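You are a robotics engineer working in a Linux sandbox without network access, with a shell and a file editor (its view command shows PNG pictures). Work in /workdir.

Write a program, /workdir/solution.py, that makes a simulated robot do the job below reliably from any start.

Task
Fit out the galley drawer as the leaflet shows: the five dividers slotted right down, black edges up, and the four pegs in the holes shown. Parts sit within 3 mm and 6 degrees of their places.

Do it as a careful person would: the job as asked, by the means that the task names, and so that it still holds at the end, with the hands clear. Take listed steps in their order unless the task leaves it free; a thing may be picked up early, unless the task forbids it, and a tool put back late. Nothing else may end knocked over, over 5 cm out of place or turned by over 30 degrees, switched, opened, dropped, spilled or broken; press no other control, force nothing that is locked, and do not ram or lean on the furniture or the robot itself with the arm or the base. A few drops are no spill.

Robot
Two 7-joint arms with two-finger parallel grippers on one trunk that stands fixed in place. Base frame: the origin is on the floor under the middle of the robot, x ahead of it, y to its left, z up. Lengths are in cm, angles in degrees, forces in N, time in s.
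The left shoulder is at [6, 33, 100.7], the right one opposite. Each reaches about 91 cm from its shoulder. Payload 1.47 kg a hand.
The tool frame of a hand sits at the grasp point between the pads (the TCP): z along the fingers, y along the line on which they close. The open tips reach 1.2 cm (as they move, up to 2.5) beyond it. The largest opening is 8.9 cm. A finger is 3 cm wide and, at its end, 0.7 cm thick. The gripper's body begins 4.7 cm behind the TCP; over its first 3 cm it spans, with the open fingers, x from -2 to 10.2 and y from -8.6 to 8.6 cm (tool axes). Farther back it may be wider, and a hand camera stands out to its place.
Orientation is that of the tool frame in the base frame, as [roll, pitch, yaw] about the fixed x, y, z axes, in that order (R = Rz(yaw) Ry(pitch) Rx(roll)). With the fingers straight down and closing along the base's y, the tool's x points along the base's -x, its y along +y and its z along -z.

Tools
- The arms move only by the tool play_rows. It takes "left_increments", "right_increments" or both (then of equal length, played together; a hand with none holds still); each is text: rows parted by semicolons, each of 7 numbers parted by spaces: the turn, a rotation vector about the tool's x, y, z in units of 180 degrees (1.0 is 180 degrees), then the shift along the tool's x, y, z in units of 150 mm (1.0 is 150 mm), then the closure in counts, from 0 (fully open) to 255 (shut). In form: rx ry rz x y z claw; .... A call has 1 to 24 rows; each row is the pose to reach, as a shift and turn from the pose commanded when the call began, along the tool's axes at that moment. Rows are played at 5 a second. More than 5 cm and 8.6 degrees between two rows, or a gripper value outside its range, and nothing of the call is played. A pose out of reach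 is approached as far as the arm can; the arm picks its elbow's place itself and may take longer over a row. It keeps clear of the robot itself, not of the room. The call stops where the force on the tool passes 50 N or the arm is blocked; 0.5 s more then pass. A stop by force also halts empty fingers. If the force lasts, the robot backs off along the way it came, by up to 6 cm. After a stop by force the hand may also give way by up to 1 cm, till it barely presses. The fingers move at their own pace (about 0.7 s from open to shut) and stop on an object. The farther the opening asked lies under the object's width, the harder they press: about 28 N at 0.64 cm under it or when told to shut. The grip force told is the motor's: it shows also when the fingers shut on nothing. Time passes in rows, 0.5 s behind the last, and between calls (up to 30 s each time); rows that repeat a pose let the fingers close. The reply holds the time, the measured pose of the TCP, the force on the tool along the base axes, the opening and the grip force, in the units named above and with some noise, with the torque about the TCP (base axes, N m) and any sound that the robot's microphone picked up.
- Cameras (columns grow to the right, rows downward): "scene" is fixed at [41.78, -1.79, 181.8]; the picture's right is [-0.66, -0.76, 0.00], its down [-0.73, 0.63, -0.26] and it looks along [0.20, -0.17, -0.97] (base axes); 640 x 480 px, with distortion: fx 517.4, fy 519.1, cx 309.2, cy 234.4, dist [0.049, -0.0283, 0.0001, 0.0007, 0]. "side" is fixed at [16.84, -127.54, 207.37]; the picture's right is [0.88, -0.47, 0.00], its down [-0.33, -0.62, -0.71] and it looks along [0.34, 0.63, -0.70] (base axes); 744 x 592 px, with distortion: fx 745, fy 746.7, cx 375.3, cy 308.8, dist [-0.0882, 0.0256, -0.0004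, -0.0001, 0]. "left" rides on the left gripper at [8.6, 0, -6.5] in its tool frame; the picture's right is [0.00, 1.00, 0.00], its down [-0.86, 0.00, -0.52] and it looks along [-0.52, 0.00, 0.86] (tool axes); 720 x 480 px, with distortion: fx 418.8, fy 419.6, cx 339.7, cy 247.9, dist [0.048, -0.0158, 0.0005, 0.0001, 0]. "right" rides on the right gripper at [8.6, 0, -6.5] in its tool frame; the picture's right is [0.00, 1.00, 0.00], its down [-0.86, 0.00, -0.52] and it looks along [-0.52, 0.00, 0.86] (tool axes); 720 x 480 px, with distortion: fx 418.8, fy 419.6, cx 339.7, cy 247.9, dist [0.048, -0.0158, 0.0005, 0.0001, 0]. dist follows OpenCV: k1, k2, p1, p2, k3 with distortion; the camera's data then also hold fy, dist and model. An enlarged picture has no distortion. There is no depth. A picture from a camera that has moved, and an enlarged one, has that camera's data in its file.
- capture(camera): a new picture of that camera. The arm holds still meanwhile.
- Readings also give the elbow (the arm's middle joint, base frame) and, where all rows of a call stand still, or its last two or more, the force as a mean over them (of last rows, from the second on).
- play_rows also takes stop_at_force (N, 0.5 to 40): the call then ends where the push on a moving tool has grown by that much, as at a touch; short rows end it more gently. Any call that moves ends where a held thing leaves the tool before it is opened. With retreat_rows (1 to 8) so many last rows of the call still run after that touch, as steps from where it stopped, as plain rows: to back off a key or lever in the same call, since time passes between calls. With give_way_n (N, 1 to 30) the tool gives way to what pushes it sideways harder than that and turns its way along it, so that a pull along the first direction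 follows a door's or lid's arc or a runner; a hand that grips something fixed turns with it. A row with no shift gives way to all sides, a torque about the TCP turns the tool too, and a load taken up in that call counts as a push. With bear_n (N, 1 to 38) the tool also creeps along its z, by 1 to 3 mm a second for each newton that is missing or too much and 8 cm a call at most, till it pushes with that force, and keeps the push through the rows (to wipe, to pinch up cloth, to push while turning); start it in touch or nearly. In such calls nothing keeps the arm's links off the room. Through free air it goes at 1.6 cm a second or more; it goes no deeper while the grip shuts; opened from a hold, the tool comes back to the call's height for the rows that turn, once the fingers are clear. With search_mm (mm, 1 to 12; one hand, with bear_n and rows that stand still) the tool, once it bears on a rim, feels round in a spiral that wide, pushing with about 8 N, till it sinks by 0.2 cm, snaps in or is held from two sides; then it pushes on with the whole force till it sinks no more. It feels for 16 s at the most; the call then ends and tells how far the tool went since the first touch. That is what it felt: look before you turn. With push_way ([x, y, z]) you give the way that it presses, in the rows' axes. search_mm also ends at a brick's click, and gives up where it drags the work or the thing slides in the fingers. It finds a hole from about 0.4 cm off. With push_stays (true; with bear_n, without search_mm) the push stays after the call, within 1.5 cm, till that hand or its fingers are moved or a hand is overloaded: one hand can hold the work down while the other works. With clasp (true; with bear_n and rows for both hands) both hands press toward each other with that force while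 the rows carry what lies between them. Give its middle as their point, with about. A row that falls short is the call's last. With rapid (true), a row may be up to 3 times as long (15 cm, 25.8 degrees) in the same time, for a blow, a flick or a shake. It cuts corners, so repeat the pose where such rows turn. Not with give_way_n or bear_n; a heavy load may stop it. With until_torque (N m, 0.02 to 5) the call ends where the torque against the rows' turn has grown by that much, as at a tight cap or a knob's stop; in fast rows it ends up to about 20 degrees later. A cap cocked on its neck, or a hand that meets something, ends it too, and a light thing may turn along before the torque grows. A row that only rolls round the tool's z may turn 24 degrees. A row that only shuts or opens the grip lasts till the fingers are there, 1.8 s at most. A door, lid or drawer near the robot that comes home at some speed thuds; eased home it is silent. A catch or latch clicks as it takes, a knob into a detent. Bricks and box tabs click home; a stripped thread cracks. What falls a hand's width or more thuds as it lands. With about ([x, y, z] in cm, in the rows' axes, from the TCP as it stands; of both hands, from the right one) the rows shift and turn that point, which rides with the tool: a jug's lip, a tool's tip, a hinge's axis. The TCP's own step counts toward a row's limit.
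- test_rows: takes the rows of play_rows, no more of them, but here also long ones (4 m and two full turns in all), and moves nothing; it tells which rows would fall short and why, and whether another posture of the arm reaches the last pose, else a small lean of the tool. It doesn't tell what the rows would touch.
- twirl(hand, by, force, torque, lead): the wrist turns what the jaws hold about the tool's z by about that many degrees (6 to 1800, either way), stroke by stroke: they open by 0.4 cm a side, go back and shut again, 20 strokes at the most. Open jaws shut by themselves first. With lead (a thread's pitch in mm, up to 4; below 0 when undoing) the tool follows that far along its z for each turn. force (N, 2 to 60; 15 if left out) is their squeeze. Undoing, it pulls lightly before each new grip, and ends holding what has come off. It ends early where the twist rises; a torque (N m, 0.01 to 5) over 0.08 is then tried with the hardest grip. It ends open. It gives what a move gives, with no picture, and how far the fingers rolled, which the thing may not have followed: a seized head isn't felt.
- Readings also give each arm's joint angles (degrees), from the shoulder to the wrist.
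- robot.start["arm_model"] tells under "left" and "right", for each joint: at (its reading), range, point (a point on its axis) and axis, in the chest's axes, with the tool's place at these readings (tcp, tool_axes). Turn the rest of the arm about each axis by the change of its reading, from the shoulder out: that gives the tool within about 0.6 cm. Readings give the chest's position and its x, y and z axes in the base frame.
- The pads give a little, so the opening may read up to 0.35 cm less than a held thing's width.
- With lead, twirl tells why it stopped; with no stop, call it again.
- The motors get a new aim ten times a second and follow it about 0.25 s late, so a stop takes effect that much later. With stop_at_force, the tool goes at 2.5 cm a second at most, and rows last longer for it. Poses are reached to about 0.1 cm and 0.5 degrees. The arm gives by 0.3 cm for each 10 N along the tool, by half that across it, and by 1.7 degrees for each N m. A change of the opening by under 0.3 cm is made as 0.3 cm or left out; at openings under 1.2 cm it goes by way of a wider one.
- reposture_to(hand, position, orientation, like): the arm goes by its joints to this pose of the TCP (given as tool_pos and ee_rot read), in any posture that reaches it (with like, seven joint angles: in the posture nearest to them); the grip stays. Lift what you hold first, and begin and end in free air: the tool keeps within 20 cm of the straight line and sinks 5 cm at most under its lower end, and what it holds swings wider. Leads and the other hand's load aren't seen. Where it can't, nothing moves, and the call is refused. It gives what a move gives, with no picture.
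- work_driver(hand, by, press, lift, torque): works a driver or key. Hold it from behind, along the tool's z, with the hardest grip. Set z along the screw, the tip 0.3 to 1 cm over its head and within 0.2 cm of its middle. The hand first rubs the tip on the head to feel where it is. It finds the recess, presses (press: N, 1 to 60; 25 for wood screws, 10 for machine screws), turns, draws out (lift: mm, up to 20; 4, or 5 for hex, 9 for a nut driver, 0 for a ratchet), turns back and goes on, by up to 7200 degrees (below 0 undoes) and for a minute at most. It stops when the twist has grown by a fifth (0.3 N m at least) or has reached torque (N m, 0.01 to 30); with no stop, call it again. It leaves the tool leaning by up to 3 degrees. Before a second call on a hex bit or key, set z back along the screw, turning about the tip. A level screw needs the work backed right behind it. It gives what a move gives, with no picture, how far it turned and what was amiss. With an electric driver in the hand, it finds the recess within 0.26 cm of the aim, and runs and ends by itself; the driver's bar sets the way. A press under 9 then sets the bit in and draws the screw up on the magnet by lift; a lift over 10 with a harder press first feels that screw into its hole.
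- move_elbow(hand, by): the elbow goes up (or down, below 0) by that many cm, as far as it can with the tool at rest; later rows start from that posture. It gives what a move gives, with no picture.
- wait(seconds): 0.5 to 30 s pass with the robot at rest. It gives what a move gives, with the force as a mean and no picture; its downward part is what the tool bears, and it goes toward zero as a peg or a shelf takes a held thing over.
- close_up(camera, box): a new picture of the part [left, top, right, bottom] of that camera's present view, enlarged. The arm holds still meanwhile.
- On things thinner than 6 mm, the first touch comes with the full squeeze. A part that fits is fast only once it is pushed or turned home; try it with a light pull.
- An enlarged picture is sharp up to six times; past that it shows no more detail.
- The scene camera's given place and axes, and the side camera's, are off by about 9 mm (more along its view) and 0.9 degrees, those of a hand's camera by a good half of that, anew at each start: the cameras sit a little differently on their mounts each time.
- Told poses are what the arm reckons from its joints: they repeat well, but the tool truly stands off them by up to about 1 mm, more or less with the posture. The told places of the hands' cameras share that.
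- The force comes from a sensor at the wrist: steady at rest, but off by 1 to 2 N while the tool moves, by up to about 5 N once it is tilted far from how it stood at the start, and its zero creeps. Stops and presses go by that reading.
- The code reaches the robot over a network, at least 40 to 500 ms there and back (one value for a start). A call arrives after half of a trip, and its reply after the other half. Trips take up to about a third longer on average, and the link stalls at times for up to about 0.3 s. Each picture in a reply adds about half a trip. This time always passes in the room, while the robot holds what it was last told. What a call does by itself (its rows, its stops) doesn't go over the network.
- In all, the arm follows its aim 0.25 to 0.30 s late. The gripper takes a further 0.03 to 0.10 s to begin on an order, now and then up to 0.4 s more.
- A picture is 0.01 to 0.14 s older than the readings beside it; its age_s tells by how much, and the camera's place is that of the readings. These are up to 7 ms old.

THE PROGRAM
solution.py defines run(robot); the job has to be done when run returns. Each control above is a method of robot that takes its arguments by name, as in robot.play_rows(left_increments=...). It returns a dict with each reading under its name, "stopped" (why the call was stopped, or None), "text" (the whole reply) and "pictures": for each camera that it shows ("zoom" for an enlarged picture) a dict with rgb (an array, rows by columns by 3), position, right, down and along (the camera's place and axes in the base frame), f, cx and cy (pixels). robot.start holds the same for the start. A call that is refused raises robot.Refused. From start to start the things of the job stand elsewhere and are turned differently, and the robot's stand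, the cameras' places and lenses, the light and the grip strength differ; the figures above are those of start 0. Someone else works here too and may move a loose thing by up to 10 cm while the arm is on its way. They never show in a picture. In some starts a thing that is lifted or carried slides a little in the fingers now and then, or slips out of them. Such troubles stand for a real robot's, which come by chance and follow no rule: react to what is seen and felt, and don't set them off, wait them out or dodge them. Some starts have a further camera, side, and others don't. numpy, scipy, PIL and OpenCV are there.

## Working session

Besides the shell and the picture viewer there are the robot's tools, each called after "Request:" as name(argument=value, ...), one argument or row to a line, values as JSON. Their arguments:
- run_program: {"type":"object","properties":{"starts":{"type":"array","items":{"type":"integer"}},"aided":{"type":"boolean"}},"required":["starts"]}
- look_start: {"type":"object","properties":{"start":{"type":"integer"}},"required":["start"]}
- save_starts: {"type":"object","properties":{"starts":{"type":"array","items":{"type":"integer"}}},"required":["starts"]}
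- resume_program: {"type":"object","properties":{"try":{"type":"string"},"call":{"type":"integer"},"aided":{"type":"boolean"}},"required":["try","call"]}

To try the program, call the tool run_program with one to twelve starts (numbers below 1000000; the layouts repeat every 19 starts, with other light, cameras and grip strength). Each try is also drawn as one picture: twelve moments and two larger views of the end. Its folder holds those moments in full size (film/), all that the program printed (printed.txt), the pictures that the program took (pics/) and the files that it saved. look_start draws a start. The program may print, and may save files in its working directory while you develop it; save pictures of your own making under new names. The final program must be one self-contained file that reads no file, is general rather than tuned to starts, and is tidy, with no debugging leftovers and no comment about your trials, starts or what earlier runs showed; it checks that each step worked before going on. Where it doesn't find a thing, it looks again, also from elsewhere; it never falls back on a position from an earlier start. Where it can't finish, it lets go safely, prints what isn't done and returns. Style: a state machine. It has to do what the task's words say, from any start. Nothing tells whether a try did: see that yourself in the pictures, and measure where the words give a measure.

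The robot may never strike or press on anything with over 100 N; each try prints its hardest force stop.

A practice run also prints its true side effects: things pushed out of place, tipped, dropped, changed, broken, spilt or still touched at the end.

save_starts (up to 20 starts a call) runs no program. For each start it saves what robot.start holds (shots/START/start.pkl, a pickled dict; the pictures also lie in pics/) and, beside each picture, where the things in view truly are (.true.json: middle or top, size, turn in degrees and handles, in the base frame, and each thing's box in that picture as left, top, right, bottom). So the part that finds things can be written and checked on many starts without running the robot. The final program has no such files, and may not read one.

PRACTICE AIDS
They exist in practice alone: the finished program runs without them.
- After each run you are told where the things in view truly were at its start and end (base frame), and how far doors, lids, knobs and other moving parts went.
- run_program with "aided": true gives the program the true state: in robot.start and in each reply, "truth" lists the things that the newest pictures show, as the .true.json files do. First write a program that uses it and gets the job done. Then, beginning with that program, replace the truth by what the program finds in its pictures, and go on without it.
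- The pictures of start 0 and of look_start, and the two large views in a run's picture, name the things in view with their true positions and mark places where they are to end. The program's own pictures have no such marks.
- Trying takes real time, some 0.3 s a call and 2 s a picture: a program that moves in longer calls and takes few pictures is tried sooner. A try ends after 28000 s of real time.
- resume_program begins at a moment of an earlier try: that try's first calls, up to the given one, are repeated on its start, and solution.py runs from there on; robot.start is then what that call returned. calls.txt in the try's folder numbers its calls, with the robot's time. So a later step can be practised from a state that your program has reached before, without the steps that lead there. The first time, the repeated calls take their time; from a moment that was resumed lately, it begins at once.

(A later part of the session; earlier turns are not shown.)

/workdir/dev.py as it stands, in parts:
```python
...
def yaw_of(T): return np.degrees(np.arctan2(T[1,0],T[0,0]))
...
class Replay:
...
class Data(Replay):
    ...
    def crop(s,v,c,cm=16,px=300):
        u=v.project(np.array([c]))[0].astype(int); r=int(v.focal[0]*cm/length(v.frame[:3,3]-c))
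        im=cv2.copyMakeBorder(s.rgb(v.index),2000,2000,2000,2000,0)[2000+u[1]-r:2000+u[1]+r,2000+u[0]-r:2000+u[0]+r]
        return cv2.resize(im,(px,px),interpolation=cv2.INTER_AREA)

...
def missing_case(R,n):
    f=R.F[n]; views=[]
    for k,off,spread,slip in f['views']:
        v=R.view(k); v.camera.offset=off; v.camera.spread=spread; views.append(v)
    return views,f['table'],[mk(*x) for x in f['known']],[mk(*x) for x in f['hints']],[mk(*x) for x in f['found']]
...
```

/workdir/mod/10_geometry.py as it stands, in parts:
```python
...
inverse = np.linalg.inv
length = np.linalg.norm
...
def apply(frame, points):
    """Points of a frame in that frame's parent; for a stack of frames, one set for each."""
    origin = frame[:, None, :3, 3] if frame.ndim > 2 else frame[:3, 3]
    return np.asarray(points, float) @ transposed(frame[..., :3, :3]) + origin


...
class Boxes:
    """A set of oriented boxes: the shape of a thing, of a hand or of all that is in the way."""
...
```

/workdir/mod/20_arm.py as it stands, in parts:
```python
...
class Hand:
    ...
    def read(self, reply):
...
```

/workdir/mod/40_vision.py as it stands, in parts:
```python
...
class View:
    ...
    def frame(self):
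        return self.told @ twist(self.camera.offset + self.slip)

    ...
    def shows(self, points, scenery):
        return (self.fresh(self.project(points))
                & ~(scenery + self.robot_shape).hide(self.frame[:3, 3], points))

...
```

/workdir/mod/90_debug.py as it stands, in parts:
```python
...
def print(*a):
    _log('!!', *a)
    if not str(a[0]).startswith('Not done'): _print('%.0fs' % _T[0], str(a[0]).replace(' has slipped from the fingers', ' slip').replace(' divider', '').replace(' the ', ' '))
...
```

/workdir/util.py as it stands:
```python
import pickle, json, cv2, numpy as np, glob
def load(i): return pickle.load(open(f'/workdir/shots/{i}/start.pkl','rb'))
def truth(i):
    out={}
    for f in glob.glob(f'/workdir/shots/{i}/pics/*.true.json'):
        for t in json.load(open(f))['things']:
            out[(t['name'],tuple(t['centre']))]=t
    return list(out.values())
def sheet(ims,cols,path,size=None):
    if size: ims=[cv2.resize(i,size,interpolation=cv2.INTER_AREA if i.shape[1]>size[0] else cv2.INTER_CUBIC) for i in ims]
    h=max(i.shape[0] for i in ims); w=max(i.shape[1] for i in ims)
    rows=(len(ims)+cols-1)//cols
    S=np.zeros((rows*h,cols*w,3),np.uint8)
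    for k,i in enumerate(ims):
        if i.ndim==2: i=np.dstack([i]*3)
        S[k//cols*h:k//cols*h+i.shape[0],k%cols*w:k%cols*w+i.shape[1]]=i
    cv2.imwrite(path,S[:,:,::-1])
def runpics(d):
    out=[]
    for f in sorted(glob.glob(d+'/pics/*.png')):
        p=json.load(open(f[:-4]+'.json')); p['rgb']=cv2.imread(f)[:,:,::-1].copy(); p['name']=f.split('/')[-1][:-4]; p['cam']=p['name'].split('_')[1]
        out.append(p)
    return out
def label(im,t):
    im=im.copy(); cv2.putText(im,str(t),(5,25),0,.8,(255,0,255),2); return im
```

```bash
cd /workdir && sed -n 300,365p mod/50_planner.py; cat mod/40_vision.py
```

```text
            return []
        return self.accesses(hand, part, frame, SEAT_PLAY, options, margin)

    def seat_grasps(self, part, seat):
        """For each hand the (cost, grasp) pairs that serve a seat."""
        return {hand: [(place.cost, place.grasp) for place in self.seatings(hand, part, seat)[:40]]
                for hand in self.hands.values()}

    @staticmethod
    def partners(part, mine, theirs):
        """Those of the (cost, grasp) pairs `theirs` that leave room for my grasp, best first."""
        if not theirs:
            return []
        turns = part.alike[::max(1, len(part.alike) // 12)]
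        options = [(cost, grasp.turned(turn)) for (cost, grasp), turn in product(theirs, turns)]
        wrists = np.array([grasp.tool for _, grasp in options]) - mine.tool
        gaps = np.minimum(length(wrists @ (0, 0, -25, 1), axis=1) / 4 - 6.4, 1.5)
        widths = np.array([grasp.width for _, grasp in options])
        for (a, b), width in product(((0, 0), (0, 1), (1, 0)), set(widths)):
            open_ = np.flatnonzero((gaps > 0.4) & (widths == width))
            poses = np.array([options[n][1][b] for n in open_]).reshape(-1, 4, 4)
            gaps[open_] = np.minimum(gaps[open_], hand_shape(width, PICK_PLAY).gaps(
                hand_shape(mine.width, PICK_PLAY).at(mine[a]), poses, 1.5))
        return sorted(((cost + 0.7 / gap, grasp) for (cost, grasp), gap in zip(options, gaps)
                       if gap > 0.4), key=lambda option: option[0])

    def takers(self, giver, part, mine, serving, relay):
        """The other hand's (cost, grasp) pairs for taking a part over, best first.

        They serve the seat; or, with `relay`, they let the giver take the part back in a way that does.
        """
        if not relay:
            return self.partners(part, mine, serving[self.other(giver)])[:10]
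        relays = self.partners(part, mine, [(0, grasp) for grasp in relay_grasps(type(part))])
        return [(cost + HANDOVER_COST + more, grasp) for cost, grasp in relays[:8]
                for more, _ in self.partners(part, grasp, serving[giver])[:1]]

    def handovers(self, giver, part, mine, seat):
        """Ways to pass a part on, each as the other hand's grasp and the postures of both."""
        serving = self.seat_grasps(part, seat)
        for relay in (False, True):
            for _, theirs in self.takers(giver, part, mine, serving, relay):
                for postures in islice(self.meetings(giver, part, mine, theirs), 2):
                    yield theirs, *postures

    def direct_pickup(self, part, picks, seat):
        """The best plan in which one of the picks serves the seat as it is, or None."""
        plans = []
        for hand in {pick.hand.name: pick.hand for pick in picks}.values():
            mine = [pick for pick in picks if pick.hand is hand]
            places = self.seatings(hand, part, seat, [pick.grasp.held for pick in mine])
            plans += [Plan(pick.cost + place.cost - pick.grasp.cost, part, seat, pick)
                      for pick, place in product(mine, places) if place.grasp is pick.grasp.held]
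        return cheapest(plans)

    def pickup(self, part, frame, seat):
        """The easiest plan to bring a part from `frame` to a seat, with handovers if need be, or None."""
        picks = self.picks(part, frame, grasps(type(part))) if frame[2, 2] > 0.98 else []
        picks = picks or self.picks(part, frame)
        best = self.direct_pickup(part, picks, seat)
        serving = picks and self.seat_grasps(part, seat)
        for relay, pick in chain(product([False], picks[:80]), product([True], picks[:15])):
            if best and best.cost < pick.cost + HANDOVER_COST * (1 + relay) + 1:
                continue
            for cost, theirs in self.takers(pick.hand, part, pick.grasp.held, serving, relay)[:2]:
                plan = Plan(pick.cost + HANDOVER_COST + cost, part, seat, pick)
# --------------------------------------------------------------------------------------- vision

class Camera:
    """What is known of the error in a camera's told pose, as a twist in its own frame."""

    def __init__(self, name):
        self.name = name
        self.tolerance = np.repeat((0.5, 0.5) if name in HANDS else (0.9, 0.8), 3)
        self.wobble = np.repeat((0.05, 0.08) if name in HANDS else (0.01, 0.01), 3)
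        self.forget()

    def forget(self):
        self.offset, self.spread = np.zeros(6), np.diag(self.tolerance ** 2)


class View:
    """One picture, with the boxes of the robot as it stood."""

    STEPS = {"red": 0.12, "blue": 0.1, "warm": 0.05, "orange": 0.1, "light": 0.15}

    def __init__(self, camera, picture, robot_shape):
        self.camera, self.robot_shape = camera, robot_shape
        axes = np.column_stack([picture[key] for key in ("right", "down", "along")])
        self.told = pose(Rotation.from_matrix(axes).as_matrix(), picture["position"])
        self.slip = np.zeros(6)
        self.focal = np.array([picture["f"], picture.get("fy", picture["f"])])
        self.centre = np.array([picture["cx"], picture["cy"]]) - 0.5
        self.distortion = picture.get("dist", np.zeros(5))
        rgb = picture["rgb"].astype(np.float32)
        self.size = np.array(rgb.shape[1::-1])
        self.explained = np.zeros(rgb.shape[:2], np.uint8)
        red, _, blue = np.moveaxis(np.log(cv2.GaussianBlur(rgb, (0, 0), 0.7) + 10), 2, 0)
        self.channels = {"red": rgb[..., 0] / 255, "blue": rgb[..., 2] / 255,
                         "light": np.log(rgb.mean(2) + 10), "warm": (red - blue) / 3,
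                         "orange": rgb @ np.float32((1, -0.6, -0.55)) / 128}

    @property
    def frame(self):
        return self.told @ twist(self.camera.offset + self.slip)

    def project(self, points):
        """Pixels of points in the base frame; those behind the camera fall far outside."""
        frame = self.frame
        local = (np.reshape(points, (-1, 3)) - frame[:3, 3]) @ frame[:3, :3]
        depth = np.maximum(local[:, 2], 1e-3)
        x, y = local[:, 0] / depth, local[:, 1] / depth
        k1, k2, p1, p2, k3 = self.distortion
        r = np.minimum(x * x + y * y, 1.5)
        gain = 1 + r * (k1 + r * (k2 + r * k3))
        bent = [x * gain + 2 * p1 * x * y + p2 * (r + 2 * x * x),
                y * gain + 2 * p2 * x * y + p1 * (r + 2 * y * y)]
        pixels = np.where(depth > 1, bent * self.focal[:, None] + self.centre[:, None], -1e4)
        return pixels.T.reshape(np.shape(points)[:-1] + (2,))

    def fresh(self, pixels):
        """Which pixels are in the picture and not yet explained."""
        column, row = np.moveaxis(np.clip(pixels.round(), 0, self.size - 1).astype(int), -1, 0)
        return ((pixels > 4) & (pixels < self.size - 5)).all(-1) & (self.explained[row, column] == 0)

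    def faces(self, thing):
        """Whether any of a thing is in the picture."""
        pixels = self.project(thing.boxes().corners().reshape(-1, 3))
        return (pixels.max(0) > 0).all() and (pixels.min(0) < self.size).all()

    def shows(self, points, scenery):
        return (self.fresh(self.project(points))
                & ~(scenery + self.robot_shape).hide(self.frame[:3, 3], points))

    def cover(self, corners):
        """A mask of the pixels that boxes with these corners cover."""
        mask = np.zeros_like(self.explained)
        for pixels in self.project(corners):
            if abs(pixels).max() < 9000:
                cv2.fillConvexPoly(mask, cv2.convexHull(np.ascontiguousarray(pixels.round(), np.int32)), 1)
        return mask

    def explain(self, things):
        """Marks the edges of known things, and all of the leaflet, as telling nothing new."""
        self.explained[:] = 0
        points = joined(things).edge_points(100)
        points = points[self.shows(points, joined(things))]
        radii = 1 + 0.22 * self.focal[0] / length(points - self.frame[:3, 3], axis=1)
        self.explained = self.cover(joined(t for t in things if type(t) is Leaflet).corners())
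        for pixel, radius in zip(self.project(points).round().astype(int).tolist(), radii):
            cv2.circle(self.explained, pixel, round(radius), 1, -1)

    def values(self, channel, pixels):
        return map_coordinates(self.channels[channel], [pixels[..., 1], pixels[..., 0]],
                               order=1, mode="nearest")

    def segments(self):
        """The straight edges in the picture, each as the rays through its ends."""
        grey = np.clip(np.exp(self.channels["light"]) - 10, 0, 255).astype(np.uint8)
        ends = cv2.createLineSegmentDetector().detect(grey)[0].reshape(-1, 2, 2)
        fresh = self.fresh(np.linspace(ends[:, 0], ends[:, 1], 9)).mean(0) > 0.5
        ends = ends[fresh & (length(ends[:, 0] - ends[:, 1], axis=1) > 18)]
        flat = cv2.undistortPoints((ends.reshape(-1, 1, 2) - self.centre) / self.focal, np.eye(3),
                                   np.array(self.distortion, float)).reshape(-1, 2, 2)
        return unit(np.insert(flat, 2, 1, axis=2) @ self.frame[:3, :3].T)

    def contrast(self, ends):
        """For lines in space, given by their ends: how plainly an edge runs along them, -1 to 2."""
        pixels = self.project(np.linspace(ends[..., 0, :], ends[..., 1, :], 10))
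        across = 1.5 * unit(pixels[-1] - pixels[0])[..., ::-1] * (-1, 1)
        steps = self.values("light", pixels + across) - self.values("light", pixels - across)
        fresh = self.fresh(pixels)
        return 3 * abs((np.tanh(steps / 0.12) * fresh).mean(0)) - fresh.mean(0)

    def visible_edges(self, thing, scenery):
        samples = thing.edges(apply(inverse(thing.pose), self.frame[:3, 3]))
        edges = Edges(*map(np.array, zip(*samples)))
        shown = self.shows(apply(thing.pose, edges.point), scenery)
        return Edges(*(field[shown] for field in edges))

    def support(self, edges, poses, width):
        """For each pose of a thing, a soft count of its edge samples that lie on a step."""
        sight = apply(inverse(poses[0]), self.frame[:3, 3]) - edges.point
        across = unit(np.cross(sight, edges.along))
        across *= (np.sign(dot(across, edges.rise))
                   * np.maximum(width, 1.2 * length(sight, axis=1) / self.focal[0]))[:, None]
        total = np.zeros(len(poses))
        for channel in set(edges.channel):
            i = edges.channel == channel
            high, low = (self.values(channel, self.project(apply(poses, edges.point[i] + way)))
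                         for way in (across[i], -across[i]))
            steps = np.tanh((high - low) / self.STEPS[channel])
            total += (1.5 * abs(steps) - 0.5 if channel == "light" else steps).sum(1)
        return total

    def find_edges(self, thing, scenery, reach):
        """Searches across each visible edge sample, `reach` cm to both sides, for its step."""
        local, along, rise, channels = self.visible_edges(thing, scenery)
        points = apply(thing.pose, local)
        pixels = self.project(points)
        along = unit(self.project(apply(thing.pose, local + 0.01 * along)) - pixels)
        across = along[:, ::-1] * (-1, 1)
        rising = self.project(apply(thing.pose, local + 0.01 * rise)) - pixels
        across *= np.sign(dot(across, rising))[:, None]
        scale = self.focal[0] / apply(inverse(self.frame), points)[:, 2]
        radius = np.maximum(reach * scale, 1.5)
        ticks = np.arange(-24, 25) * np.maximum(radius / 20, 0.4)[:, None]
        profiles = np.zeros(ticks.shape)
        for channel, aside in product(set(channels), (-1, 0, 1)):
            i = channels == channel
            spots = (pixels[i] + aside * along[i])[:, None] + ticks[i, :, None] * across[i, None]
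            profiles[i] += self.values(channel, spots) / 3
        slope = gaussian_filter1d(profiles, 2, axis=1, order=1)
        slope[channels == "light"] = abs(slope[channels == "light"]) / 2
        peaks = (slope[:, 1:-1] >= slope[:, :-2]) & (slope[:, 1:-1] > slope[:, 2:])
        worth = peaks * slope[:, 1:-1] * np.exp(-0.5 * (ticks[:, 1:-1] / radius[:, None]) ** 2)
        rows, best = np.arange(len(points)), worth.argmax(1) + 1
        before, top, after = (slope[rows, best + k] for k in (-1, 0, 1))
        fraction = 0.5 * (before - after) / np.minimum(before - 2 * top + after, -1e-9)
        miss = ticks[rows, best] + np.clip(fraction, -1, 1) * ticks[:, 25]
        found = (worth[rows, best - 1] > 0.002) & (top > 0.004)
        return Sighting(self, thing, len(points), local[found],
                        (pixels + miss[:, None] * across)[found], across[found],
                        np.hypot(0.35, 0.012 * scale[found]), radius[found])


class Sighting(namedtuple("Sighting", "view thing expected points pixels across noise radius")):
    """The edge points of one thing that were found in one view."""

    def errors(self):
        pixels = self.view.project(apply(self.thing.pose, self.points))
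        return dot(pixels - self.pixels, self.across)

    def agreeing(self):
        return int((abs(self.errors()) < 2 * self.noise).sum())

    def slopes(self, pivot):
        """How the errors change with a twist of the camera, and with one of the thing."""
        points, frame = apply(self.thing.pose, self.points), self.view.frame
        seen = apply(inverse(frame), points)
        pull = self.across * self.view.focal
        pull = np.c_[pull, -dot(pull, seen[:, :2]) / seen[:, 2]] / seen[:, 2:]
        push = pull @ frame[:3, :3].T @ pivot[:3, :3]
        return (-np.c_[pull, np.radians(np.cross(seen, pull))],
                np.c_[push, np.radians(np.cross(apply(inverse(pivot), points), push))])


def fit(views, freedoms, others=(), reach=0.8, calibrate=False):
    """Moves the things in `freedoms` till their edges agree with the views.

    `others` only hide edges. With `calibrate` the cameras' offsets are solved for as well.
    Returns each thing's agreement with the views.
    """
    things = list(freedoms)
    cameras = list({view.camera.name: view.camera for view in views}.values()) * calibrate
    block = {key: slice(6 * k, 6 * k + 6) for k, key in enumerate(things + views + cameras)}
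    starts = {thing: thing.pose for thing in things}
    state, prior = np.zeros(6 * len(block)), np.zeros((6 * len(block),) * 2)
    for thing, (_, tolerance) in freedoms.items():
        prior[block[thing], block[thing]] = np.diag(tolerance ** -2.0)
    for view in views:
        spread = np.diag(view.camera.wobble ** 2) + view.camera.spread * (not calibrate)
        state[block[view]], prior[block[view], block[view]] = view.slip, inverse(spread)
    for camera in cameras:
        state[block[camera]] = camera.offset
        prior[block[camera], block[camera]] = np.diag(camera.tolerance ** -2.0)

    for radius in np.geomspace(reach, 0.06, 5):
        sightings = [view.find_edges(thing, thing.screens([*things, *others]), radius)
                     for view, thing in product(views, things)]
        for softness in (1, 0.6, 0.35, 0.2):
            normal, gradient = prior.copy(), prior @ state
            for seen in sightings:
                errors, slopes = seen.errors(), np.zeros((len(seen.points), len(state)))
                by_camera, slopes[:, block[seen.thing]] = seen.slopes(freedoms[seen.thing][0])
                for key in [seen.view] + [seen.view.camera] * calibrate:
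                    slopes[:, block[key]] = by_camera
                limit = np.maximum(softness * seen.radius, seen.noise)
                weighted = slopes.T / seen.noise ** 2 / (1 + (errors / limit) ** 2) ** 2
                normal += weighted @ slopes
                gradient += weighted @ errors
            state = state - np.linalg.solve(normal, gradient)
            for thing, (pivot, _) in freedoms.items():
                thing.pose = pivot @ twist(state[block[thing]]) @ inverse(pivot) @ starts[thing]
            for view in views:
                view.slip = state[block[view]]
            for camera in cameras:
                camera.offset = state[block[camera]]
    for camera in cameras:
        camera.spread = 4 * inverse(normal)[block[camera], block[camera]]
    agreement = {}
    for thing in things:
        mine = [seen for seen in sightings if seen.thing is thing]
        counts = np.array([(seen.agreeing(), seen.expected) for seen in mine])
        agreement[thing] = Agreement(*counts.sum(0),
                                     (counts[:, 0] > np.maximum(counts[:, 1] / 2, 5)).sum())
    return agreement


class Agreement(namedtuple("Agreement", "count expected views")):
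    """How many of a thing's visible edge samples lie on edges, and in how many views most do."""

    @property
    def share(self):
        return self.count / max(self.expected, 1)

    @property
    def good(self):
        return self.share > 0.55 and self.count >= 12

    @property
    def worth(self):
        return self.count * (2 - 1 / max(self.share, 0.1))


def snap(views, thing, freedom, others=()):
    """Moves a thing, within its freedom, to where most edge samples lie on steps; tells how many."""
    (pivot, tolerance), random = freedom, np.random.default_rng(0)
    edges = [view.visible_edges(thing, thing.screens(others)) for view in views]
    best = np.zeros((1, 6))
    for count, spread, width in ((1500, 1, 0.3), (400, 0.35, 0.25), (300, 0.12, 0.15)):
        trials = np.r_[best, best[random.integers(len(best), size=count)]
                       + random.normal(size=(count, 6)) * tolerance * spread]
        poses = pivot @ twist(trials) @ inverse(pivot) @ thing.pose
        scores = (sum(view.support(mine, poses, width) for view, mine in zip(views, edges))
                  - ((trials / tolerance) ** 2).sum(1))
        best = trials[np.argsort(-scores)[:10]]
    thing.pose = poses[scores.argmax()]
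    return scores.max()


def measure(views, thing, others=(), reach=0.25):
    """Finds the pose of a thing that stands near where it is supposed to."""
    views = [view for view in views if view.faces(thing)] or views[:1]
    snap(views, thing, thing.freedom(), others)
    thing.agreement = fit(views, {thing: thing.freedom()}, others, reach)[thing]
    return thing.agreement


class Scan:
    """Looks for patterns all over the table, in views laid onto level planes."""

    CELL = 0.3
    XS, YS = np.arange(46, 112, CELL), np.arange(-72, 72, CELL)

    def __init__(self, views, table, scenery):
        self.views, self.table, self.scenery, self.planes = views, table, scenery, {}

    def cue(self, name, height):
        """How dark, pale or orange each cell is against its surroundings, from 0 to 1."""
        if (name, height) not in self.planes:
            grid = np.stack(np.meshgrid(self.XS, self.YS, [self.table + height], indexing="ij"), -1)
            total, count = 0, 0
            for view in self.views:
                pixels = np.ascontiguousarray(view.project(grid[:, :, 0]), np.float32)
                boxes = (self.scenery + view.robot_shape).corners()
                higher = boxes[boxes[..., 2].max(1) > self.table + height + 0.1]
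                shown = cv2.remap(1 - view.cover(higher), pixels, None, cv2.INTER_NEAREST)
                channel = view.channels[{"dark": "light", "pale": "warm", "orange": "orange"}[name]]
                plane = cv2.remap(channel, pixels, None, cv2.INTER_LINEAR,
                                  borderMode=cv2.BORDER_REPLICATE)
                wood = np.percentile(plane[shown > 0], 70) if shown.any() else 1
                if name == "dark":
                    plane = cv2.morphologyEx(plane, cv2.MORPH_BLACKHAT, np.ones((9, 9))) / 0.9
                elif name == "pale":
                    plane = (wood - plane) / 0.15
                else:
                    plane = cv2.morphologyEx(np.maximum(plane, wood), cv2.MORPH_TOPHAT,
                                             np.ones((15, 15))) / 0.22
                total, count = total + np.clip(plane, 0, 1) * shown, count + shown
            self.planes[name, height] = (total / np.maximum(count, min(2, len(self.views)))).astype(np.float32)
        return self.planes[name, height]

    def candidates(self, kind, stances, most, least=0.3):
        """The likeliest places for a kind of thing, the best first."""
        shape, border, options = (len(self.XS), len(self.YS)), 90, []
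        best, which = np.full(shape, -1, np.float32), np.zeros(shape, int)
        for stance in stances:
            planes = {(cue, z): np.pad(self.cue(cue, z), border)
                      for _, _, z, cue, _ in stance.marks}
            for turn in spin(Z, stance.turns):
                score = np.zeros(shape, np.float32)
                for x, y, z, cue, weight in stance.marks:
                    i, j = (turn[:2, :2] @ (x, y) / self.CELL).round().astype(int) + border
                    score += weight * planes[cue, z][i:i + shape[0], j:j + shape[1]]
                which[score > best] = len(options)
                best = np.maximum(best, score)
                options.append((pose(turn) @ stance.rest, stance.play))
        best = cv2.GaussianBlur(best, (0, 0), 0.6)
        found = []
        peaks = np.argwhere((best > least) & (best == cv2.dilate(best, np.ones((7, 7)))))
        for i, j in sorted(peaks, key=lambda cell: -best[tuple(cell)]):
            rest, play = options[which[i, j]]
            thing = kind(shifted(rest, (self.XS[i], self.YS[j], self.table)), play)
            if all(length(thing.position - other.position) > 1.5 for other in found):
                found.append(thing)
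            if len(found) == most:
                break
        return found


def lines_in_space(views, table, scenery, most=24):
    """The ends of straight edges above the table that several views show and nothing known has."""
    rays, found = [view.segments() for view in views], []
    for (mine, view), (theirs, other) in permutations(zip(rays, views), 2):
        eye, apart = view.frame[:3, 3], other.frame[:3, 3] - view.frame[:3, 3]
        normals = unit(np.cross(theirs[:, 0], theirs[:, 1]))
        depths = (normals @ apart) / (mine @ normals.T + 1e-9)
        heights = eye[2] + depths * mine[..., 2:] - table
        i, j = np.nonzero(((heights > 0.3) & (heights < 12) & (depths > 0)).all(1))
        ends = eye + depths[i, :, j, None] * mine[i]
        span = length(ends[:, 1] - ends[:, 0], axis=1)
        middle = ends.mean(1) - other.frame[:3, 3]
        seen = (angle_between(theirs[j], middle[:, None]).max(1)
                < angle_between(theirs[j, 0], theirs[j, 1]))
        found.append(ends[seen & (span > 4) & (span < 24) & (abs(np.diff(ends[..., 2])[:, 0]) < 0.6 * span)])
    ends = np.concatenate(found)
    ends = ends[(abs(ends.mean(1)[:, :2] - (78, 0)) < (30, 70)).all(1)]
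    scores = sum(view.contrast(ends) for view in views) * np.sqrt(length(ends[:, 1] - ends[:, 0], axis=1))
    ends = ends[np.argsort(-scores)[:4000]]
    points = np.linspace(ends[:, 0], ends[:, 1], 5).reshape(-1, 3)
    gaps = POINT.gaps(scenery, pose(position=points), 1.0).reshape(5, -1)
    ends, lines = ends[np.median(gaps, axis=0) > 0.25], []
    while len(ends) and len(lines) < most:
        lines.append(ends[0])
        off = length(np.cross(ends - ends[0, 0], unit(ends[0, 1] - ends[0, 0])), axis=2)
        ends = ends[off.max(1) > 0.7]
    return lines


def fallen_dividers(kinds, views, table, scenery, most=8):
    """The likeliest poses of dividers that lie anyhow, built on lines that may be long edges."""
    trials = []
    for ends in lines_in_space(views, table, scenery):
        along, span = unit(ends[1] - ends[0]), length(ends[1] - ends[0])
        widths = spin(along, np.arange(0, 360, 3)) @ frame_along(along)[:, 0]
        widths = widths[ends.mean(0)[2] + 5 * widths[:, 2] > table]
        scores = sum(view.contrast(ends + 4.95 * widths[:, None]) for view in views)
        peaks = np.flatnonzero((scores >= np.roll(scores, 1)) & (scores >= np.roll(scores, -1)))
        for width, kind, up, way in product(widths[peaks[np.argsort(-scores[peaks])[:3]]], kinds,
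                                            (1, -1), (1, -1)):
            axes = frame_along(up * width, way * along)
            slack = max(kind.HALF_LENGTH - span / 2, 0) + 0.4
            if way > 0 or len(kind.alike) == 1:
                thing = kind(pose(axes, ends.mean(0) + 2.5 * width - 0.3 * axes[:, 1] * np.sign(axes[2, 1])),
                             kind.LOOSE_PLAY)
                poses = thing.pose @ pose(position=np.arange(-slack, slack, 0.3)[:, None] * X)
                support = sum((view.support(view.visible_edges(thing, scenery), poses, 0.2)
                               for view in views if view.faces(thing)), np.zeros(len(poses)))
                thing.pose = poses[support.argmax()]
                trials.append((support.max(), thing))
    return [thing for _, thing in sorted(trials, key=lambda trial: -trial[0])[:most]]


def confirm(candidates, views, known=(), reaches=(0.25,)):
    """Those candidates that the views bear out, measured and apart; the surest first."""
    def set_slips(slips):
        for view, slip in zip(views, slips):
            view.slip = slip

    def same(thing, other):
        crossing = isinstance(thing, Divider) and abs(dot(thing.pose[:3, 0], other.pose[:3, 0])) < 0.8
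        return thing.boxes().gap(other.boxes()) < -0.25 and not crossing

    trials, found = [], []
    for candidate, reach in product(candidates, reaches):
        for frame in candidate.look_alikes():
            set_slips(np.zeros((len(views), 6)))
            thing = type(candidate)(frame, candidate.play)
            measure(views, thing, known, reach)
            trials.append((thing, [view.slip for view in views]))
    set_slips(np.zeros((len(views), 6)))
    for thing, slips in sorted(trials, key=lambda trial: -trial[0].agreement.worth):
        rivals = found + [other for other in known if isinstance(other, Part)]
        if thing.agreement.good and not any(same(thing, other) for other in rivals):
            if not found:
                set_slips(slips)
            found.append(thing)
    return found


def search(kind, views, table, known=(), tries=3, reaches=(0.45, 0.8, 1.4)):
    """A large thing, wherever the views show it, or None."""
    candidates = Scan(views, table, joined(known)).candidates(kind, kind.stances, tries)
    return next(iter(confirm(candidates, views, known, reaches)), None)


def find_missing(views, table, known, hints):
    """The parts that are not among the known things: first as they usually stand, then anyhow."""
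    things = list(known)
    for usual, family in product((True, False, False), ((Cross, Comb), (Peg,))):
        kinds = [kind for kind in family if sum(type(thing) is kind for thing in things) < kind.COUNT]
        for view in views if kinds else ():
            view.explain(things)
        scan = Scan(views, table, joined(things))
        candidates = [part for part in hints if type(part) in kinds]
        for kind in kinds:
            candidates += scan.candidates(kind, kind.stances, 8)
        if Peg in kinds and not usual:
            candidates += scan.candidates(Peg, Peg.tumbles, 8)
        elif kinds and not usual:
            candidates += fallen_dividers(kinds, views, table, joined(things))
        for part in confirm(candidates, views, things):
            if (part.agreement.views > 1 and part.agreement.share > (0.7 if usual else 0.6)
                    and part.boxes().gap(table_top(table) + joined(things), 4.0) < 3.5
                    and sum(type(thing) is type(part) for thing in things) < part.COUNT):
                things.append(part)
    return things[len(known):]


def read_peg_holes(view, leaflet):
    """The holes that hold pegs in the leaflet's drawing from above, or None if it isn't clear."""
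    def warmth(spots, shift):
        x, y = np.moveaxis(np.array(spots, float) * 0.341 + shift, -1, 0)
        points = apply(leaflet.pose @ Leaflet.SHEET, np.stack([0 * x, -13.56 - x, 7.0 + y], -1))
        return view.values("warm", view.project(points))

    holes = np.array(Drawer.HOLES)
    walls = [(-16.6, y) for y in range(-9, 10, 2)] + [(x, 11.4) for x in range(-15, -4)]
    floor = list(product((-15.2, -11.75, -8.25, -4.8), (-9.8, -6, -2, 2, 6, 9.8)))
    shift = max(product(np.arange(-1, 1, 0.04), repeat=2), key=lambda shift: (
        warmth(holes, shift).mean() + warmth(walls, shift).mean() - 2 * warmth(floor, shift).mean()))
    filled = warmth(holes[:, None] + 0.75 * ring(12)[:, :2], shift).mean(1)
    order = np.argsort(-filled)
    if filled[order[3]] - filled[order[4]] < max(0.04, filled[order[4]] - filled[order[-1]]):
        return None
    return sorted((Drawer.HOLES[k] for k in order[:4]), key=lambda hole: (-hole[1], hole[0]))
```

```bash
cd /workdir && cat mod/90_debug.py tmp/x.py tmp/k4.py; cat dev.py; cat ed.py; cat lg
```

```text
# ======== DEV ONLY
import pickle as _pk, time as _tm, traceback as _tb
np.set_printoptions(precision=2, suppress=True, linewidth=200)
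_LOG = []; _FITS = []; _J = [None]; _T = [0]; _TRUTH = [None]; _NP = [0]; _LIMIT = [3000, 1000]; _CPU0 = [0]
def _log(*a): _LOG.append('%6.1f ' % _T[0] + ' '.join(str(x) for x in a))
_print = print
def print(*a):
    _log('!!', *a)
    if not str(a[0]).startswith('Not done'): _print('%.0fs' % _T[0], str(a[0]).replace(' has slipped from the fingers', ' slip').replace(' divider', '').replace(' the ', ' '))
def _wrap(cls, name, after):
    f = getattr(cls, name)
    def g(self, *a, **k):
        r = f(self, *a, **k); after(self, r, *a, **k); return r
    g.__name__ = name; setattr(cls, name, g)
def _cmd(self, r, control, **k):
    _T[0] = r['time_s']
    if _T[0] > _LIMIT[0]: raise RuntimeError('dev time limit')
    if r.get('stopped'): _log('   STOP', control, r['stopped'])
    for key in r:
        if 'sound' in key and r[key]: _log('   SOUND', r[key])
_wrap(Rig, 'command', _cmd)
_c0 = Rig.command
def _c1(self, control, **k):
    try: r = _c0(self, control, **k)
    except self.robot.Refused as e:
        _log('   REFUSED', control, e, self.hands[k['hand']].joints.round() if 'hand' in k else '', np.round(k.get('like', 0))); raise
    except Setback:
        _log('   SLIP in', control, *[(h.name, h.tool[:3, 3].round(1), h.tool[:3, 2]) for h in self.hands.values()]); raise
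    if 'search_mm' in k: _log('   FEEL', r['text'][:260].replace(chr(10), ' | '), [h.tool[:3, 3] for h in self.hands.values()])
    return r
Rig.command = _c1
_wrap(Rig, 'slide', lambda s, r, h, g, *a, **k: _log('  slide', h.name, r, 'to', g[:3, 3], 'err', h.tool[:3, 3] - g[:3, 3], 'rot %.2f' % length(untwist(inverse(g) @ h.tool)[3:]), 'F', h.force, 'w', h.opening, 'slack %.1f' % h.arm.slack(h.tool)))
_wrap(Rig, 'grip', lambda s, r, h, o: _log('  grip', h.name, round(o, 1), '->', h.opening, h.force))
_wrap(Rig, 'repose', lambda s, r, h, q: _log('  repose', h.name, r, h.tool[:3, 3].round(), 'dq %.0f' % abs(q - h.joints).max(), 'w', h.opening))
_vi = View.__init__
def _vinit(self, camera, picture, shape):
    _vi(self, camera, picture, shape); self.index = _NP[0]; _NP[0] += 1
    _PICS.append(dict({k: v for k, v in picture.items() if k != 'rgb'}, cam=camera.name, png=cv2.imencode('.jpg', picture['rgb'][..., ::-1], [1, 97, cv2.IMWRITE_JPEG_SAMPLING_FACTOR, cv2.IMWRITE_JPEG_SAMPLING_FACTOR_444])[1], shape=(shape.frames, shape.halves), t=_T[0]))
_PICS = []; View.__init__ = _vinit
_fit = fit; _QUIET = [0]
def fit(views, freedoms, others=(), reach=0.8, calibrate=False):
    before = {t: t.pose for t in freedoms}
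    r = _fit(views, freedoms, others, reach, calibrate)
    if not _QUIET[0]:
        _FITS.append(dict(views=[(v.index, v.camera.offset, v.camera.spread, v.slip) for v in views], things=[(type(t).__name__, before[t], t.pose, freedoms[t]) for t in freedoms], others=[(type(t).__name__, t.pose, t.shape.frames, t.shape.halves) for t in others if t not in freedoms], reach=reach))
        _log(' fit#%d' % (len(_FITS) - 1), [v.index for v in views], *['%s %d/%d/%d d=%s' % (t.name[:5], *r[t], np.r_[t.position - before[t][:3, 3], untwist(t.pose @ inverse(before[t]))[3:]]) for t in freedoms])
    return r
def _quiet(f, show):
    def g(*a, **k):
        _QUIET[0] += 1; t0 = _tm.process_time()
        try: r = f(*a, **k)
        finally: _QUIET[0] -= 1
        show(r, _tm.process_time() - t0, *a); return r
    return g
def _desc(t): return '%s%s t%.0f %d/%d/%d' % (t.name[:3], t.position.round(1), angle_between(t.pose[:3, 2], Z), *t.agreement)
search = _quiet(search, lambda r, t, kind, views, *a: _log(' search', [v.index for v in views], r and _desc(r)))
def _showfm(r, t, views, table, known, hints):
    pk = lambda ts: [(type(t).__name__, t.pose, t.shape.frames, t.shape.halves, t.play) for t in ts]
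    _FITS.append(dict(views=[(v.index, v.camera.offset, v.camera.spread, v.slip) for v in views], table=table, known=pk(known), hints=pk(hints), found=pk(r)))
    _log(' missing#%d %.0fs' % (len(_FITS) - 1, t), [v.index for v in views], *map(_desc, r))
find_missing = _quiet(find_missing, _showfm)
def _state(name):
    f = getattr(Job, name)
    def g(self):
        p = self.plan
        _log('STATE', name, *(['%s %s cost %.1f tool' % (p.access.hand.name, p.goal if name == 'pick' else (p.goal - p.access.frame)[:2, 3], p.cost), p.access.grasp.tool[:3, 3], p.access.grasp.tool[:3, 2], 'W%.1f+%.1f%s' % (p.access.grasp.width, p.access.play, ' GRAZE' * bool(p.access.grasp.graze)), p.part.position.round(1), 't%.0f' % angle_between(p.part.pose[:3, 2], Z)] if name in ('pick', 'move_drawer', 'drag') else []))
        if _STOP(self, name): return None
        if _tm.process_time() - _CPU0[0] > _LIMIT[1] and name != 'finish': _print('CPU LIMIT'); return None
        return f(self)
    g.__name__ = name; setattr(Job, name, g)
def _STOP(job, name): return False
for _n in 'survey calibrate read_leaflet find_parts choose move_drawer pick carry hand_over insert put_drawer_back recover finish inspect press set_down drag'.split():
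    if hasattr(Job, _n): _state(_n)
_wrap(Job, 'calibrate', lambda s, r: _log('CAL', s.world.drawer.position, *['%s %s' % (n, c.offset) for n, c in s.rig.cameras.items()]))
_wrap(Job, 'read_leaflet', lambda s, r: _log('HOLES', [tuple(x.frame[:2, 3].tolist()) for x in s.seats[5:]]))
def run(robot):
    job = Job(robot); t0 = _CPU0[0] = _tm.process_time()
    try: job.run()
    except Exception: _log(_tb.format_exc()); _print(_tb.format_exc()[-600:])
    finally:
        _print('END t=%.0f cpu=%.0f setbacks=%d open=%d' % (_T[0], _tm.process_time() - t0, job.setbacks, len(job.open_seats())))
        open('log.txt', 'w').write('\n'.join(_LOG) + '\n'); _pk.dump((_PICS, _FITS), open('fits.pkl', 'wb'))
Job.MOST_SETBACKS=10
_choose=Job.choose; _NO=[0]
def _ch(self):
    try: r=_choose(self); _NO[0]=0; return r
    except Setback:
        _NO[0]+=1
        if _NO[0]>=2: _print('GIVE UP',[(p.name[:3],p.position.round(1).tolist(),round(angle_between(p.pose[:3,2],Z))) for p in self.loose(self.open_seats()[0].kind)]); return None
        raise
_ch.__name__='choose'; Job.choose=_ch
# deliberate drops, mostly of pegs over the drawer
Job.MOST_SETBACKS=16; _LIMIT[:]=[3600,1100]
_R=[None]; _DONE=set(); _SEED=1; _P={Cross:.12,Comb:.2,Peg:.6}
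def _drop(job,hand):
    r=_R[0]; rig=job.rig; part=hand.part; v=np.zeros(3)
    ways=job.planner.seatings(hand,part,job.plan.goal,[job.present_grasp()],0.1)
    if ways:
        job.park(job.planner.other(hand))
        T=shifted(ways[0].frame@ways[0].grasp.tool,LIFT*Z); q=job.planner.posture(hand,T,job.world.obstacles(part),ways[0].joints)
        route=job.planner.route(hand,q); v=unit((T-hand.tool)[:3,3]*(1,1,0))*r.uniform(0,1.5)
        pts=[hand.joints]+route; fs=np.linspace(0,len(route)-1e-6,60); ok=[]
        for f in fs:
            k=int(f); p=apply(inverse(job.world.drawer.pose),(hand.arm.tool(pts[k]+(pts[k+1]-pts[k])*(f-k))@hand.hold)[:3,3])
            if (abs(p[0])<19 if type(part) is Peg else 15<abs(p[0])<24): ok.append(f)
        f=r.choice(ok or fs); k=int(f)
        rig.repose_by(hand,*route[:k],pts[k]+(pts[k+1]-pts[k])*(f-k))
    w=hand.opening; hand.claw=int(255*(1-(w+0.5)/FULL_OPENING)); _log('DROP',part.name,part.position)
    rig.play(hand,[np.r_[hand.tool[:3,:3].T@v*k,0,0,0] for k in (1,2,3)]); rig.settle(); rig.grip(hand,0); rig.grip(hand,0)
    hand.part=None; raise Slip(part,part.position)
_carry=Job.carry
def _c(self):
    if _R[0] is None: _R[0]=np.random.default_rng(int(abs(self.world.leaflet.position[1])*1e4)+_SEED)
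    hand=self.holder; r=_R[0]; n=len(self.open_seats())
    if n not in _DONE:
        _DONE.add(n)
        if r.random()<_P[type(hand.part)]: _drop(self,hand)
    return _carry(self)
_c.__name__='carry'; Job.carry=_c
_choose=Job.choose; _NO=[0]
def _ch(self):
    try: r=_choose(self); _NO[0]=0; return r
    except Setback:
        _NO[0]+=1
        if _NO[0]>=2: _print('GIVE UP',[(p.name[:3],p.position.round(1).tolist(),round(angle_between(p.pose[:3,2],Z))) for p in self.loose(self.open_seats()[0].kind)]); return None
        raise
_ch.__name__='choose'; Job.choose=_ch
import sys,glob
sys.path.insert(0,'/workdir')
from util import *
for _f in sorted(glob.glob('/workdir/mod/[0-8]*.py')): exec(compile(open(_f).read(),_f,'exec'))
np.set_printoptions(precision=2,suppress=True,linewidth=160)
def pin(p,P):
    d=np.asarray(P)-p['position']; z=np.maximum(d@np.array(p['along']),.5)
    return np.stack([p['f']*(d@np.array(p['right']))/z+p['cx'],p['f']*(d@np.array(p['down']))/z+p['cy']],-1)
def drawboxes(im,p,B,col=(0,255,0)):
    for c in B.corners():
        u=np.clip(pin(p,c),-5000,5000).round().astype(int)
        for i in range(8):
            for b in(1,2,4):
                if not i&b: cv2.line(im,tuple(map(int,u[i])),tuple(map(int,u[i|b])),col,1,cv2.LINE_AA)
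    return im
def yaw_of(T): return np.degrees(np.arctan2(T[1,0],T[0,0]))
def drawedges(v,rgb,things,sc=1,scenery=None):
    im=cv2.resize(rgb,None,fx=sc,fy=sc,interpolation=cv2.INTER_CUBIC)
    for t in things:
        if not hasattr(t,'edges'): continue
        P=apply(t.pose,np.array([e[0] for e in t.edges(apply(inverse(t.pose),v.frame[:3,3]))]))
        sc_=sum((o.boxes() for o in things if o is not t or t.hides_own_edges),Boxes())
        for u in v.project(P[v.shows(P,sc_)]): cv2.circle(im,(int(round((u[0]+.5)*sc-.5)),int(round((u[1]+.5)*sc-.5))),2,(0,255,255),-1)
    return im
def robot_shape(s):
    B=Boxes()
    for h in HANDS:
        a=Arm(s,h); q=s[h+'_joint angles']; B=B+a.shape(q)+hand_shape(s[h+'_grip_width']).at(a.tool(q))
    return B
def true_drawer(t):
    R=spin(Z,t['yaw']); return pose(R,np.r_[t['centre'][:2],74]+1.05*R[:,1])
Seat_=namedtuple('Seat_','kind frame')
def true_world(i):
    s=load(i); tr=truth(i); w=World(); w.drawer=Drawer(true_drawer([t for t in tr if t['name']=='galley drawer'][0]))
    for t in tr:
        if t['name']=='cross divider': w.parts.append(Cross(pose(spin(Z,t['yaw']),t['centre'])))
        if t['name']=='comb divider': w.parts.append(Comb(pose(spin(Z,t['yaw']),t['centre'])))
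        if t['name']=='bowl peg':
            R=spin(Z,t['yaw']+90)@spin(Y,90) if t['tilt']>45 else np.eye(3)
            w.parts.append(Peg(pose(R,t['centre'])))
    for kind,off,hl,hw in((Cross,0,12.5,7.5),(Comb,-3,11.5,8)):
        g=[p for p in w.parts if type(p) is kind]; R=g[0].pose[:3,:3]; c=np.mean([p.position for p in g],0); c[2]=74
        w.boards.append(Board(pose(R,c),kind))
    v=View(Camera('scene'),s['pictures']['scene'],robot_shape(s)); d=search(Drawer,[v],74); l=search(Leaflet,[v],74,[d],12,[1.5]) or Scan([v],74,d.boxes()).candidates(Leaflet,Leaflet.stances,1)[0]
    fit([v],{d:d.freedom(),l:l.freedom()}); l.pose=w.drawer.pose@inverse(d.pose)@l.pose; w.leaflet=l
    return s,w

# ---- replay of logged runs
class Replay:
    def __init__(s,run,start='*'):
        s.dir=glob.glob('/workdir/runs/%03d_start%s'%(run,start))[0]; s.P,s.F=pickle.load(open(s.dir+'/fits.pkl','rb')); s.cams={}
    def rgb(s,k): return cv2.imdecode(s.P[k]['png'],1)[...,::-1].copy()
    def view(s,k):
        p=s.P[k]; c=s.cams.setdefault(p['cam'],Camera(p['cam'])); v=View(c,dict(p,rgb=s.rgb(k)),Boxes(*p['shape'])); v.index=k; return v
    def load(s,n,after=False):
        f=s.F[n]; views=[]
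        for k,off,spread,slip in f['views']:
            v=s.view(k); v.camera.offset=off; v.camera.spread=spread; v.slip=slip*after; views.append(v)
        fr={globals()[t](a if after else b):free for t,b,a,free in f['things']}; others=[]
        for t,p,frames,halves in f['others']:
            o=mkboard(p,frames,halves) if t=='Board' else globals()[t](p); others.append(o)
        return views,fr,others,f['reach']
    def draw(s,views,things,others,path,cols=2,size=(720,480),crop=None):
        ims=[]
        for v in views:
            im=drawedges(v,s.rgb(v.index),list(things)+list(others),2)
            if crop is not None:
                u=v.project(crop)*2; lo=np.clip(u.min(0)-40,0,v.size*2-50).astype(int); hi=np.clip(u.max(0)+40,lo+50,v.size*2).astype(int); im=im[lo[1]:hi[1],lo[0]:hi[0]]
            k=min(size[0]/im.shape[1],size[1]/im.shape[0]); im=cv2.resize(im,None,fx=k,fy=k,interpolation=cv2.INTER_AREA if k<1 else cv2.INTER_CUBIC)
            ims.append(label(im,'%d %s'%(v.index,v.camera.name)))
        sheet(ims,cols,path)
    def recal(s):
        views,fr,others,reach=s.load(0,True); d=list(fr)[0]
        for c in s.cams.values(): c.spread=np.diag(c.tolerance**2)
        fit(views,{d:d.freedom((2,2,.25,.05,.05,5))},reach=.3,calibrate=True); return d

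class Data(Replay):
    def __init__(s,run,start):
        Replay.__init__(s,run,start); s.D=pickle.load(open(s.dir+'/data.pkl','rb'))
    def case(s,n):
        d=s.D[n]; views=[s.view(k) for k in d['views']]
        for v in views: v.camera.offset,v.camera.spread=d['cams'][v.camera.name]
        things=[]
        for t,p,frames,halves,seated in d['things']:
            o=mkboard(p,frames,halves) if t=='Board' else globals()[t](p); o.seated=seated; things.append(o)
        return views,things,d
    def crop(s,v,c,cm=16,px=300):
        u=v.project(np.array([c]))[0].astype(int); r=int(v.focal[0]*cm/length(v.frame[:3,3]-c))
        im=cv2.copyMakeBorder(s.rgb(v.index),2000,2000,2000,2000,0)[2000+u[1]-r:2000+u[1]+r,2000+u[0]-r:2000+u[0]+r]
        return cv2.resize(im,(px,px),interpolation=cv2.INTER_AREA)

def mkboard(p,frames,halves):
    kind=Cross if halves[0][0]>12 else Comb
    return Board(p@pose(position=(0,3,0)) if kind is Comb and len(halves)==1 else p,kind)

def mk(t,p,frames,halves,play=None):
    return mkboard(p,frames,halves) if t=='Board' else globals()[t](p,play)
def missing_case(R,n):
    f=R.F[n]; views=[]
    for k,off,spread,slip in f['views']:
        v=R.view(k); v.camera.offset=off; v.camera.spread=spread; views.append(v)
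    return views,f['table'],[mk(*x) for x in f['known']],[mk(*x) for x in f['hints']],[mk(*x) for x in f['found']]
def world_case(R,n,start):
    """world, hands (at rest), planner, seats after missing#n"""
    f=R.F[n]; w=World(); w.table=f['table']; seats=divider_seats()+[Seat(Peg,x,y) for y in (4,-4) for x in (-13.5,-6.5)]
    for t in [mk(*x) for x in f['known']+f['found']]:
        if type(t) is Drawer: w.drawer=t
        elif type(t) is Leaflet: w.leaflet=t
        elif type(t) is Board: w.boards.append(t)
        else: w.parts.append(t)
    for p in w.parts:
        for s in seats:
            if s.holds(p,w.drawer): p.seat=s
    w.note_boards()
    s=load(start%19); hands={h:Hand(h,s) for h in HANDS}; pl=Planner(w,hands)
    for h in hands.values(): put(h,pl.rest(h))
    return w,hands,pl,[s for s in seats if all(p.seat is not s for p in w.parts)]
def put(h,q):
    h.joints=np.array(q); h.tool=h.arm.tool(h.joints)
    if h.part: h.part.pose=h.tool@h.hold
def sub(p,*pairs):
    p='/workdir/mod/'+[f for f in __import__('os').listdir('/workdir/mod') if f.startswith(p)][0]
    s=open(p).read()
    for a,b in pairs:
        if isinstance(a,tuple):
            i=s.index(a[0]); j=s.index(a[1],i) if a[1] else len(s); s=s[:i]+b+s[j:]
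        else:
            assert s.count(a)==1,(a,s.count(a)); s=s.replace(a,b)
    open(p,'w').write(s)
#!/bin/bash
# lg run start pattern before after [max]
grep -m${6:-1} -B${4:-6} -A${5:-0} -E "$3" /workdir/runs/$(printf %03d $1)_start$2/log.txt | sed 's/  */ /g; s/\[ /[/g; s/ \]/]/g' | cut -c1-${W:-210}
```

```bash
cd /workdir && export G='STATE (pick|hand_over|set_down|move|drag)|missing|!!|DROP'; echo 31; ./st 19 31 200 999; echo; echo 35; ./st 19 35 1400 2000; echo; echo 38; ./st 19 38 | tail -12
```

```text
31
 263.5 STATE pick left cross at (4, 0) cost 1.7 tool [0.39 0. 2.56] [-0.31 -0. -0.95] W0.6+1.4 [74.5 43.4 76.8] t0
 343.8 STATE pick left cross at (-2, 0) cost 1.7 tool [0.39 0. 2.56] [-0.31 -0. -0.95] W0.6+1.4 [75.8 48.2 76.8] t0
 406.9 STATE pick left comb at (6.38, 3.6) cost 5.9 tool [-5.19 0. 2.56] [0.31 -0. -0.95] W0.6+1.4 [71.9 -13. 76.8] t0
 428.4 DROP comb [72.49 -10.7 84.66]
 431.2 !! carry: the comb has slipped from the fingers
 510.8 missing#29 44s v72-86 com[71.9 -18. 76.8] t0 683/691/14 com[70.1 -8.5 77.2] t27 807/856/13
 510.8 STATE pick left comb at (6.38, 3.6) cost 13.2 tool [-4.43 0. 2.41] [0.71 -0. -0.71] W0.6+1.4 [71.9 -18. 76.8] t0
 563.3 STATE hand_over
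 692.7 !! choose: no comb can be brought to its place
 718.3 missing#44 6s v114-118 com[70.1 -8.5 77.2] t26 177/191/3 
 729.9 !! Not done: comb at (6.38, -3.6)
 729.9 !! Not done: peg at (-13.5, 4)
 729.9 !! Not done: peg at (-6.5, 4)
 729.9 !! Not done: peg at (-13.5, -4)
 729.9 !! Not done: peg at (-6.5, -4)

35
1440.6 missing#83 77s v223-251 peg[75.8 -0.9 76.6] t90 1508/1694/26
1509.6 missing#86 91s v223-259 peg[75.8 -0.9 76.6] t90 1535/1723/27
1509.6 STATE pick left peg at (-6.5, 4) cost 17.3 tool [-2.25 0. 1.27] [0.87 -0. 0.5] W2.0+0.7 GRAZE [75.8 -0.9 76.6] t90
1562.0 !! pick: the peg has slipped from the fingers
1633.3 missing#90 24s v263-277 peg[76.2 -1.9 76.6] t90 672/764/14 peg[62.3 -2. 76.5] t91 635/726/14
1633.3 STATE drag left [5.26 2.89] cost -11.1 tool [-0. -1.2 2.44] [0. -0. -1.] W0.0+0.0 GRAZE [62.3 -2. 76.5] t91
1755.9 missing#94 13s v281-295 peg[65.7 0. 76.6] t90 830/910/14 peg[76.3 -1.9 76.5] t90 644/712/14
1755.9 STATE pick right peg at (-6.5, -4) cost 10.2 tool [-2.18 0. -0.96] [0.97 -0. -0.26] W2.0+1.4 GRAZE [65.7 0. 76.6] t90
1803.4 STATE hand_over
1878.2 !! choose: no peg can be brought to its place
1898.1 missing#107 3s v319-323 peg[76.2 -2. 76.7] t89 161/177/4
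1911.1 !! Not done: peg at (-6.5, 4)

38
 491.9 STATE pick right comb at (6.38, 3.6) cost 3.8 tool [1.2 0. 2.68] [0. -0. -1.] W0.6+1.4 [72.1 -33.1 76.8] t0
 558.3 STATE pick right comb at (6.38, -3.6) cost 3.2 tool [0. 0. 2.68] [0. -0. -1.] W0.6+1.4 [72.1 -38. 76.9] t0
 619.6 STATE pick right peg at (-13.5, 4) cost 2.5 tool [-1.08 0. 3.31] [0.77 -0. -0.64] W2.0+1.4 [63. -52.8 77.5] t0
 683.9 STATE pick right peg at (-6.5, 4) cost 1.9 tool [-0.81 0. 3.55] [0.57 -0. -0.82] W2.0+1.4 [73.7 -49.2 77.6] t1
 748.1 STATE pick right peg at (-13.5, -4) cost 1.8 tool [-1.08 0. 3.31] [0.77 -0. -0.64] W2.0+1.4 [75.1 -54.5 77.5] t1
 771.1 DROP peg [72.64 -9.57 90.8]
 773.8 !! carry: the peg has slipped from the fingers
 842.3 missing#57 8s v141-155 peg[81.1 4.5 76.5] t90 689/717/14 
 842.3 STATE pick right peg at (-13.5, -4) cost 2.3 tool [-1.08 0. 3.31] [0.77 -0. -0.64] W2.0+1.4 [89.9 -42.8 77.5] t1
 920.3 !! choose: no peg can be brought to its place
 940.4 missing#67 3s v171-175 peg[81. 4.5 76.5] t89 162/164/4
 952.9 !! Not done: peg at (-6.5, -4)
```

```bash
cd /workdir && cat > tmp/v1.py <<'E'
exec(open('/workdir/dev.py').read())
ims=[]
for st,n,c in ((31,29,(70.1,-8.5,77.2)),(35,94,(76.2,-1.9,76.6)),(38,57,(81,4.5,76.5))):
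    R=Replay(19,st); views,table,known,hints,found=missing_case(R,n)
    d=[t for t in known if type(t) is Drawer][0]
    print(st,'drawer',d.position,yaw_of(d.pose),[ (apply(inverse(d.pose),p.position),(inverse(d.pose)@p.pose)[:3,2]) for p in found])
    vs=sorted(views,key=lambda v:-v.focal[0]/length(v.frame[:3,3]-c)*v.shows(np.array([c])+1.2*Z,Boxes())[0])[:3]
    for v in vs: ims.append(label(Data.crop(R,v,np.array(c),16,400),'%d %d %s'%(st,v.index,v.camera.name)))
sheet(ims,3,'/workdir/tmp/a.png')
E
python tmp/v1.py
```

```text
31 drawer [66.69 10.55 73.91] -95.66279102747743 [(array([27.87,  8.03,  2.87]), array([0., 0., 1.])), (array([37.71, 25.44,  3.29]), array([-0., -0.,  1.])), (array([47.16,  8.99,  3.43]), array([-0.01, -0.  ,  1.  ])), (array([34.06, -8.04,  3.43]), array([0., 0., 1.])), (array([48.29, -1.83,  3.38]), array([-0.,  0.,  1.])), (array([18.6 ,  5.28,  3.26]), array([-0.44, -0.08,  0.89]))]
35 drawer [69.18 -7.89 74.03] -93.12052961905329 [(array([-7.69, -3.92,  2.59]), array([ 0.53, -0.85, -0.  ])), (array([-6.36,  6.75,  2.51]), array([0.22, 0.98, 0.  ]))]
38 drawer [69.76 -5.6  74.  ] -103.74459345714284 [(array([-12.46,   8.59,   2.53]), array([ 1.  , -0.09,  0.  ])), (array([31.3 , 28.39,  3.5 ]), array([-0.  , -0.01,  1.  ]))]
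```

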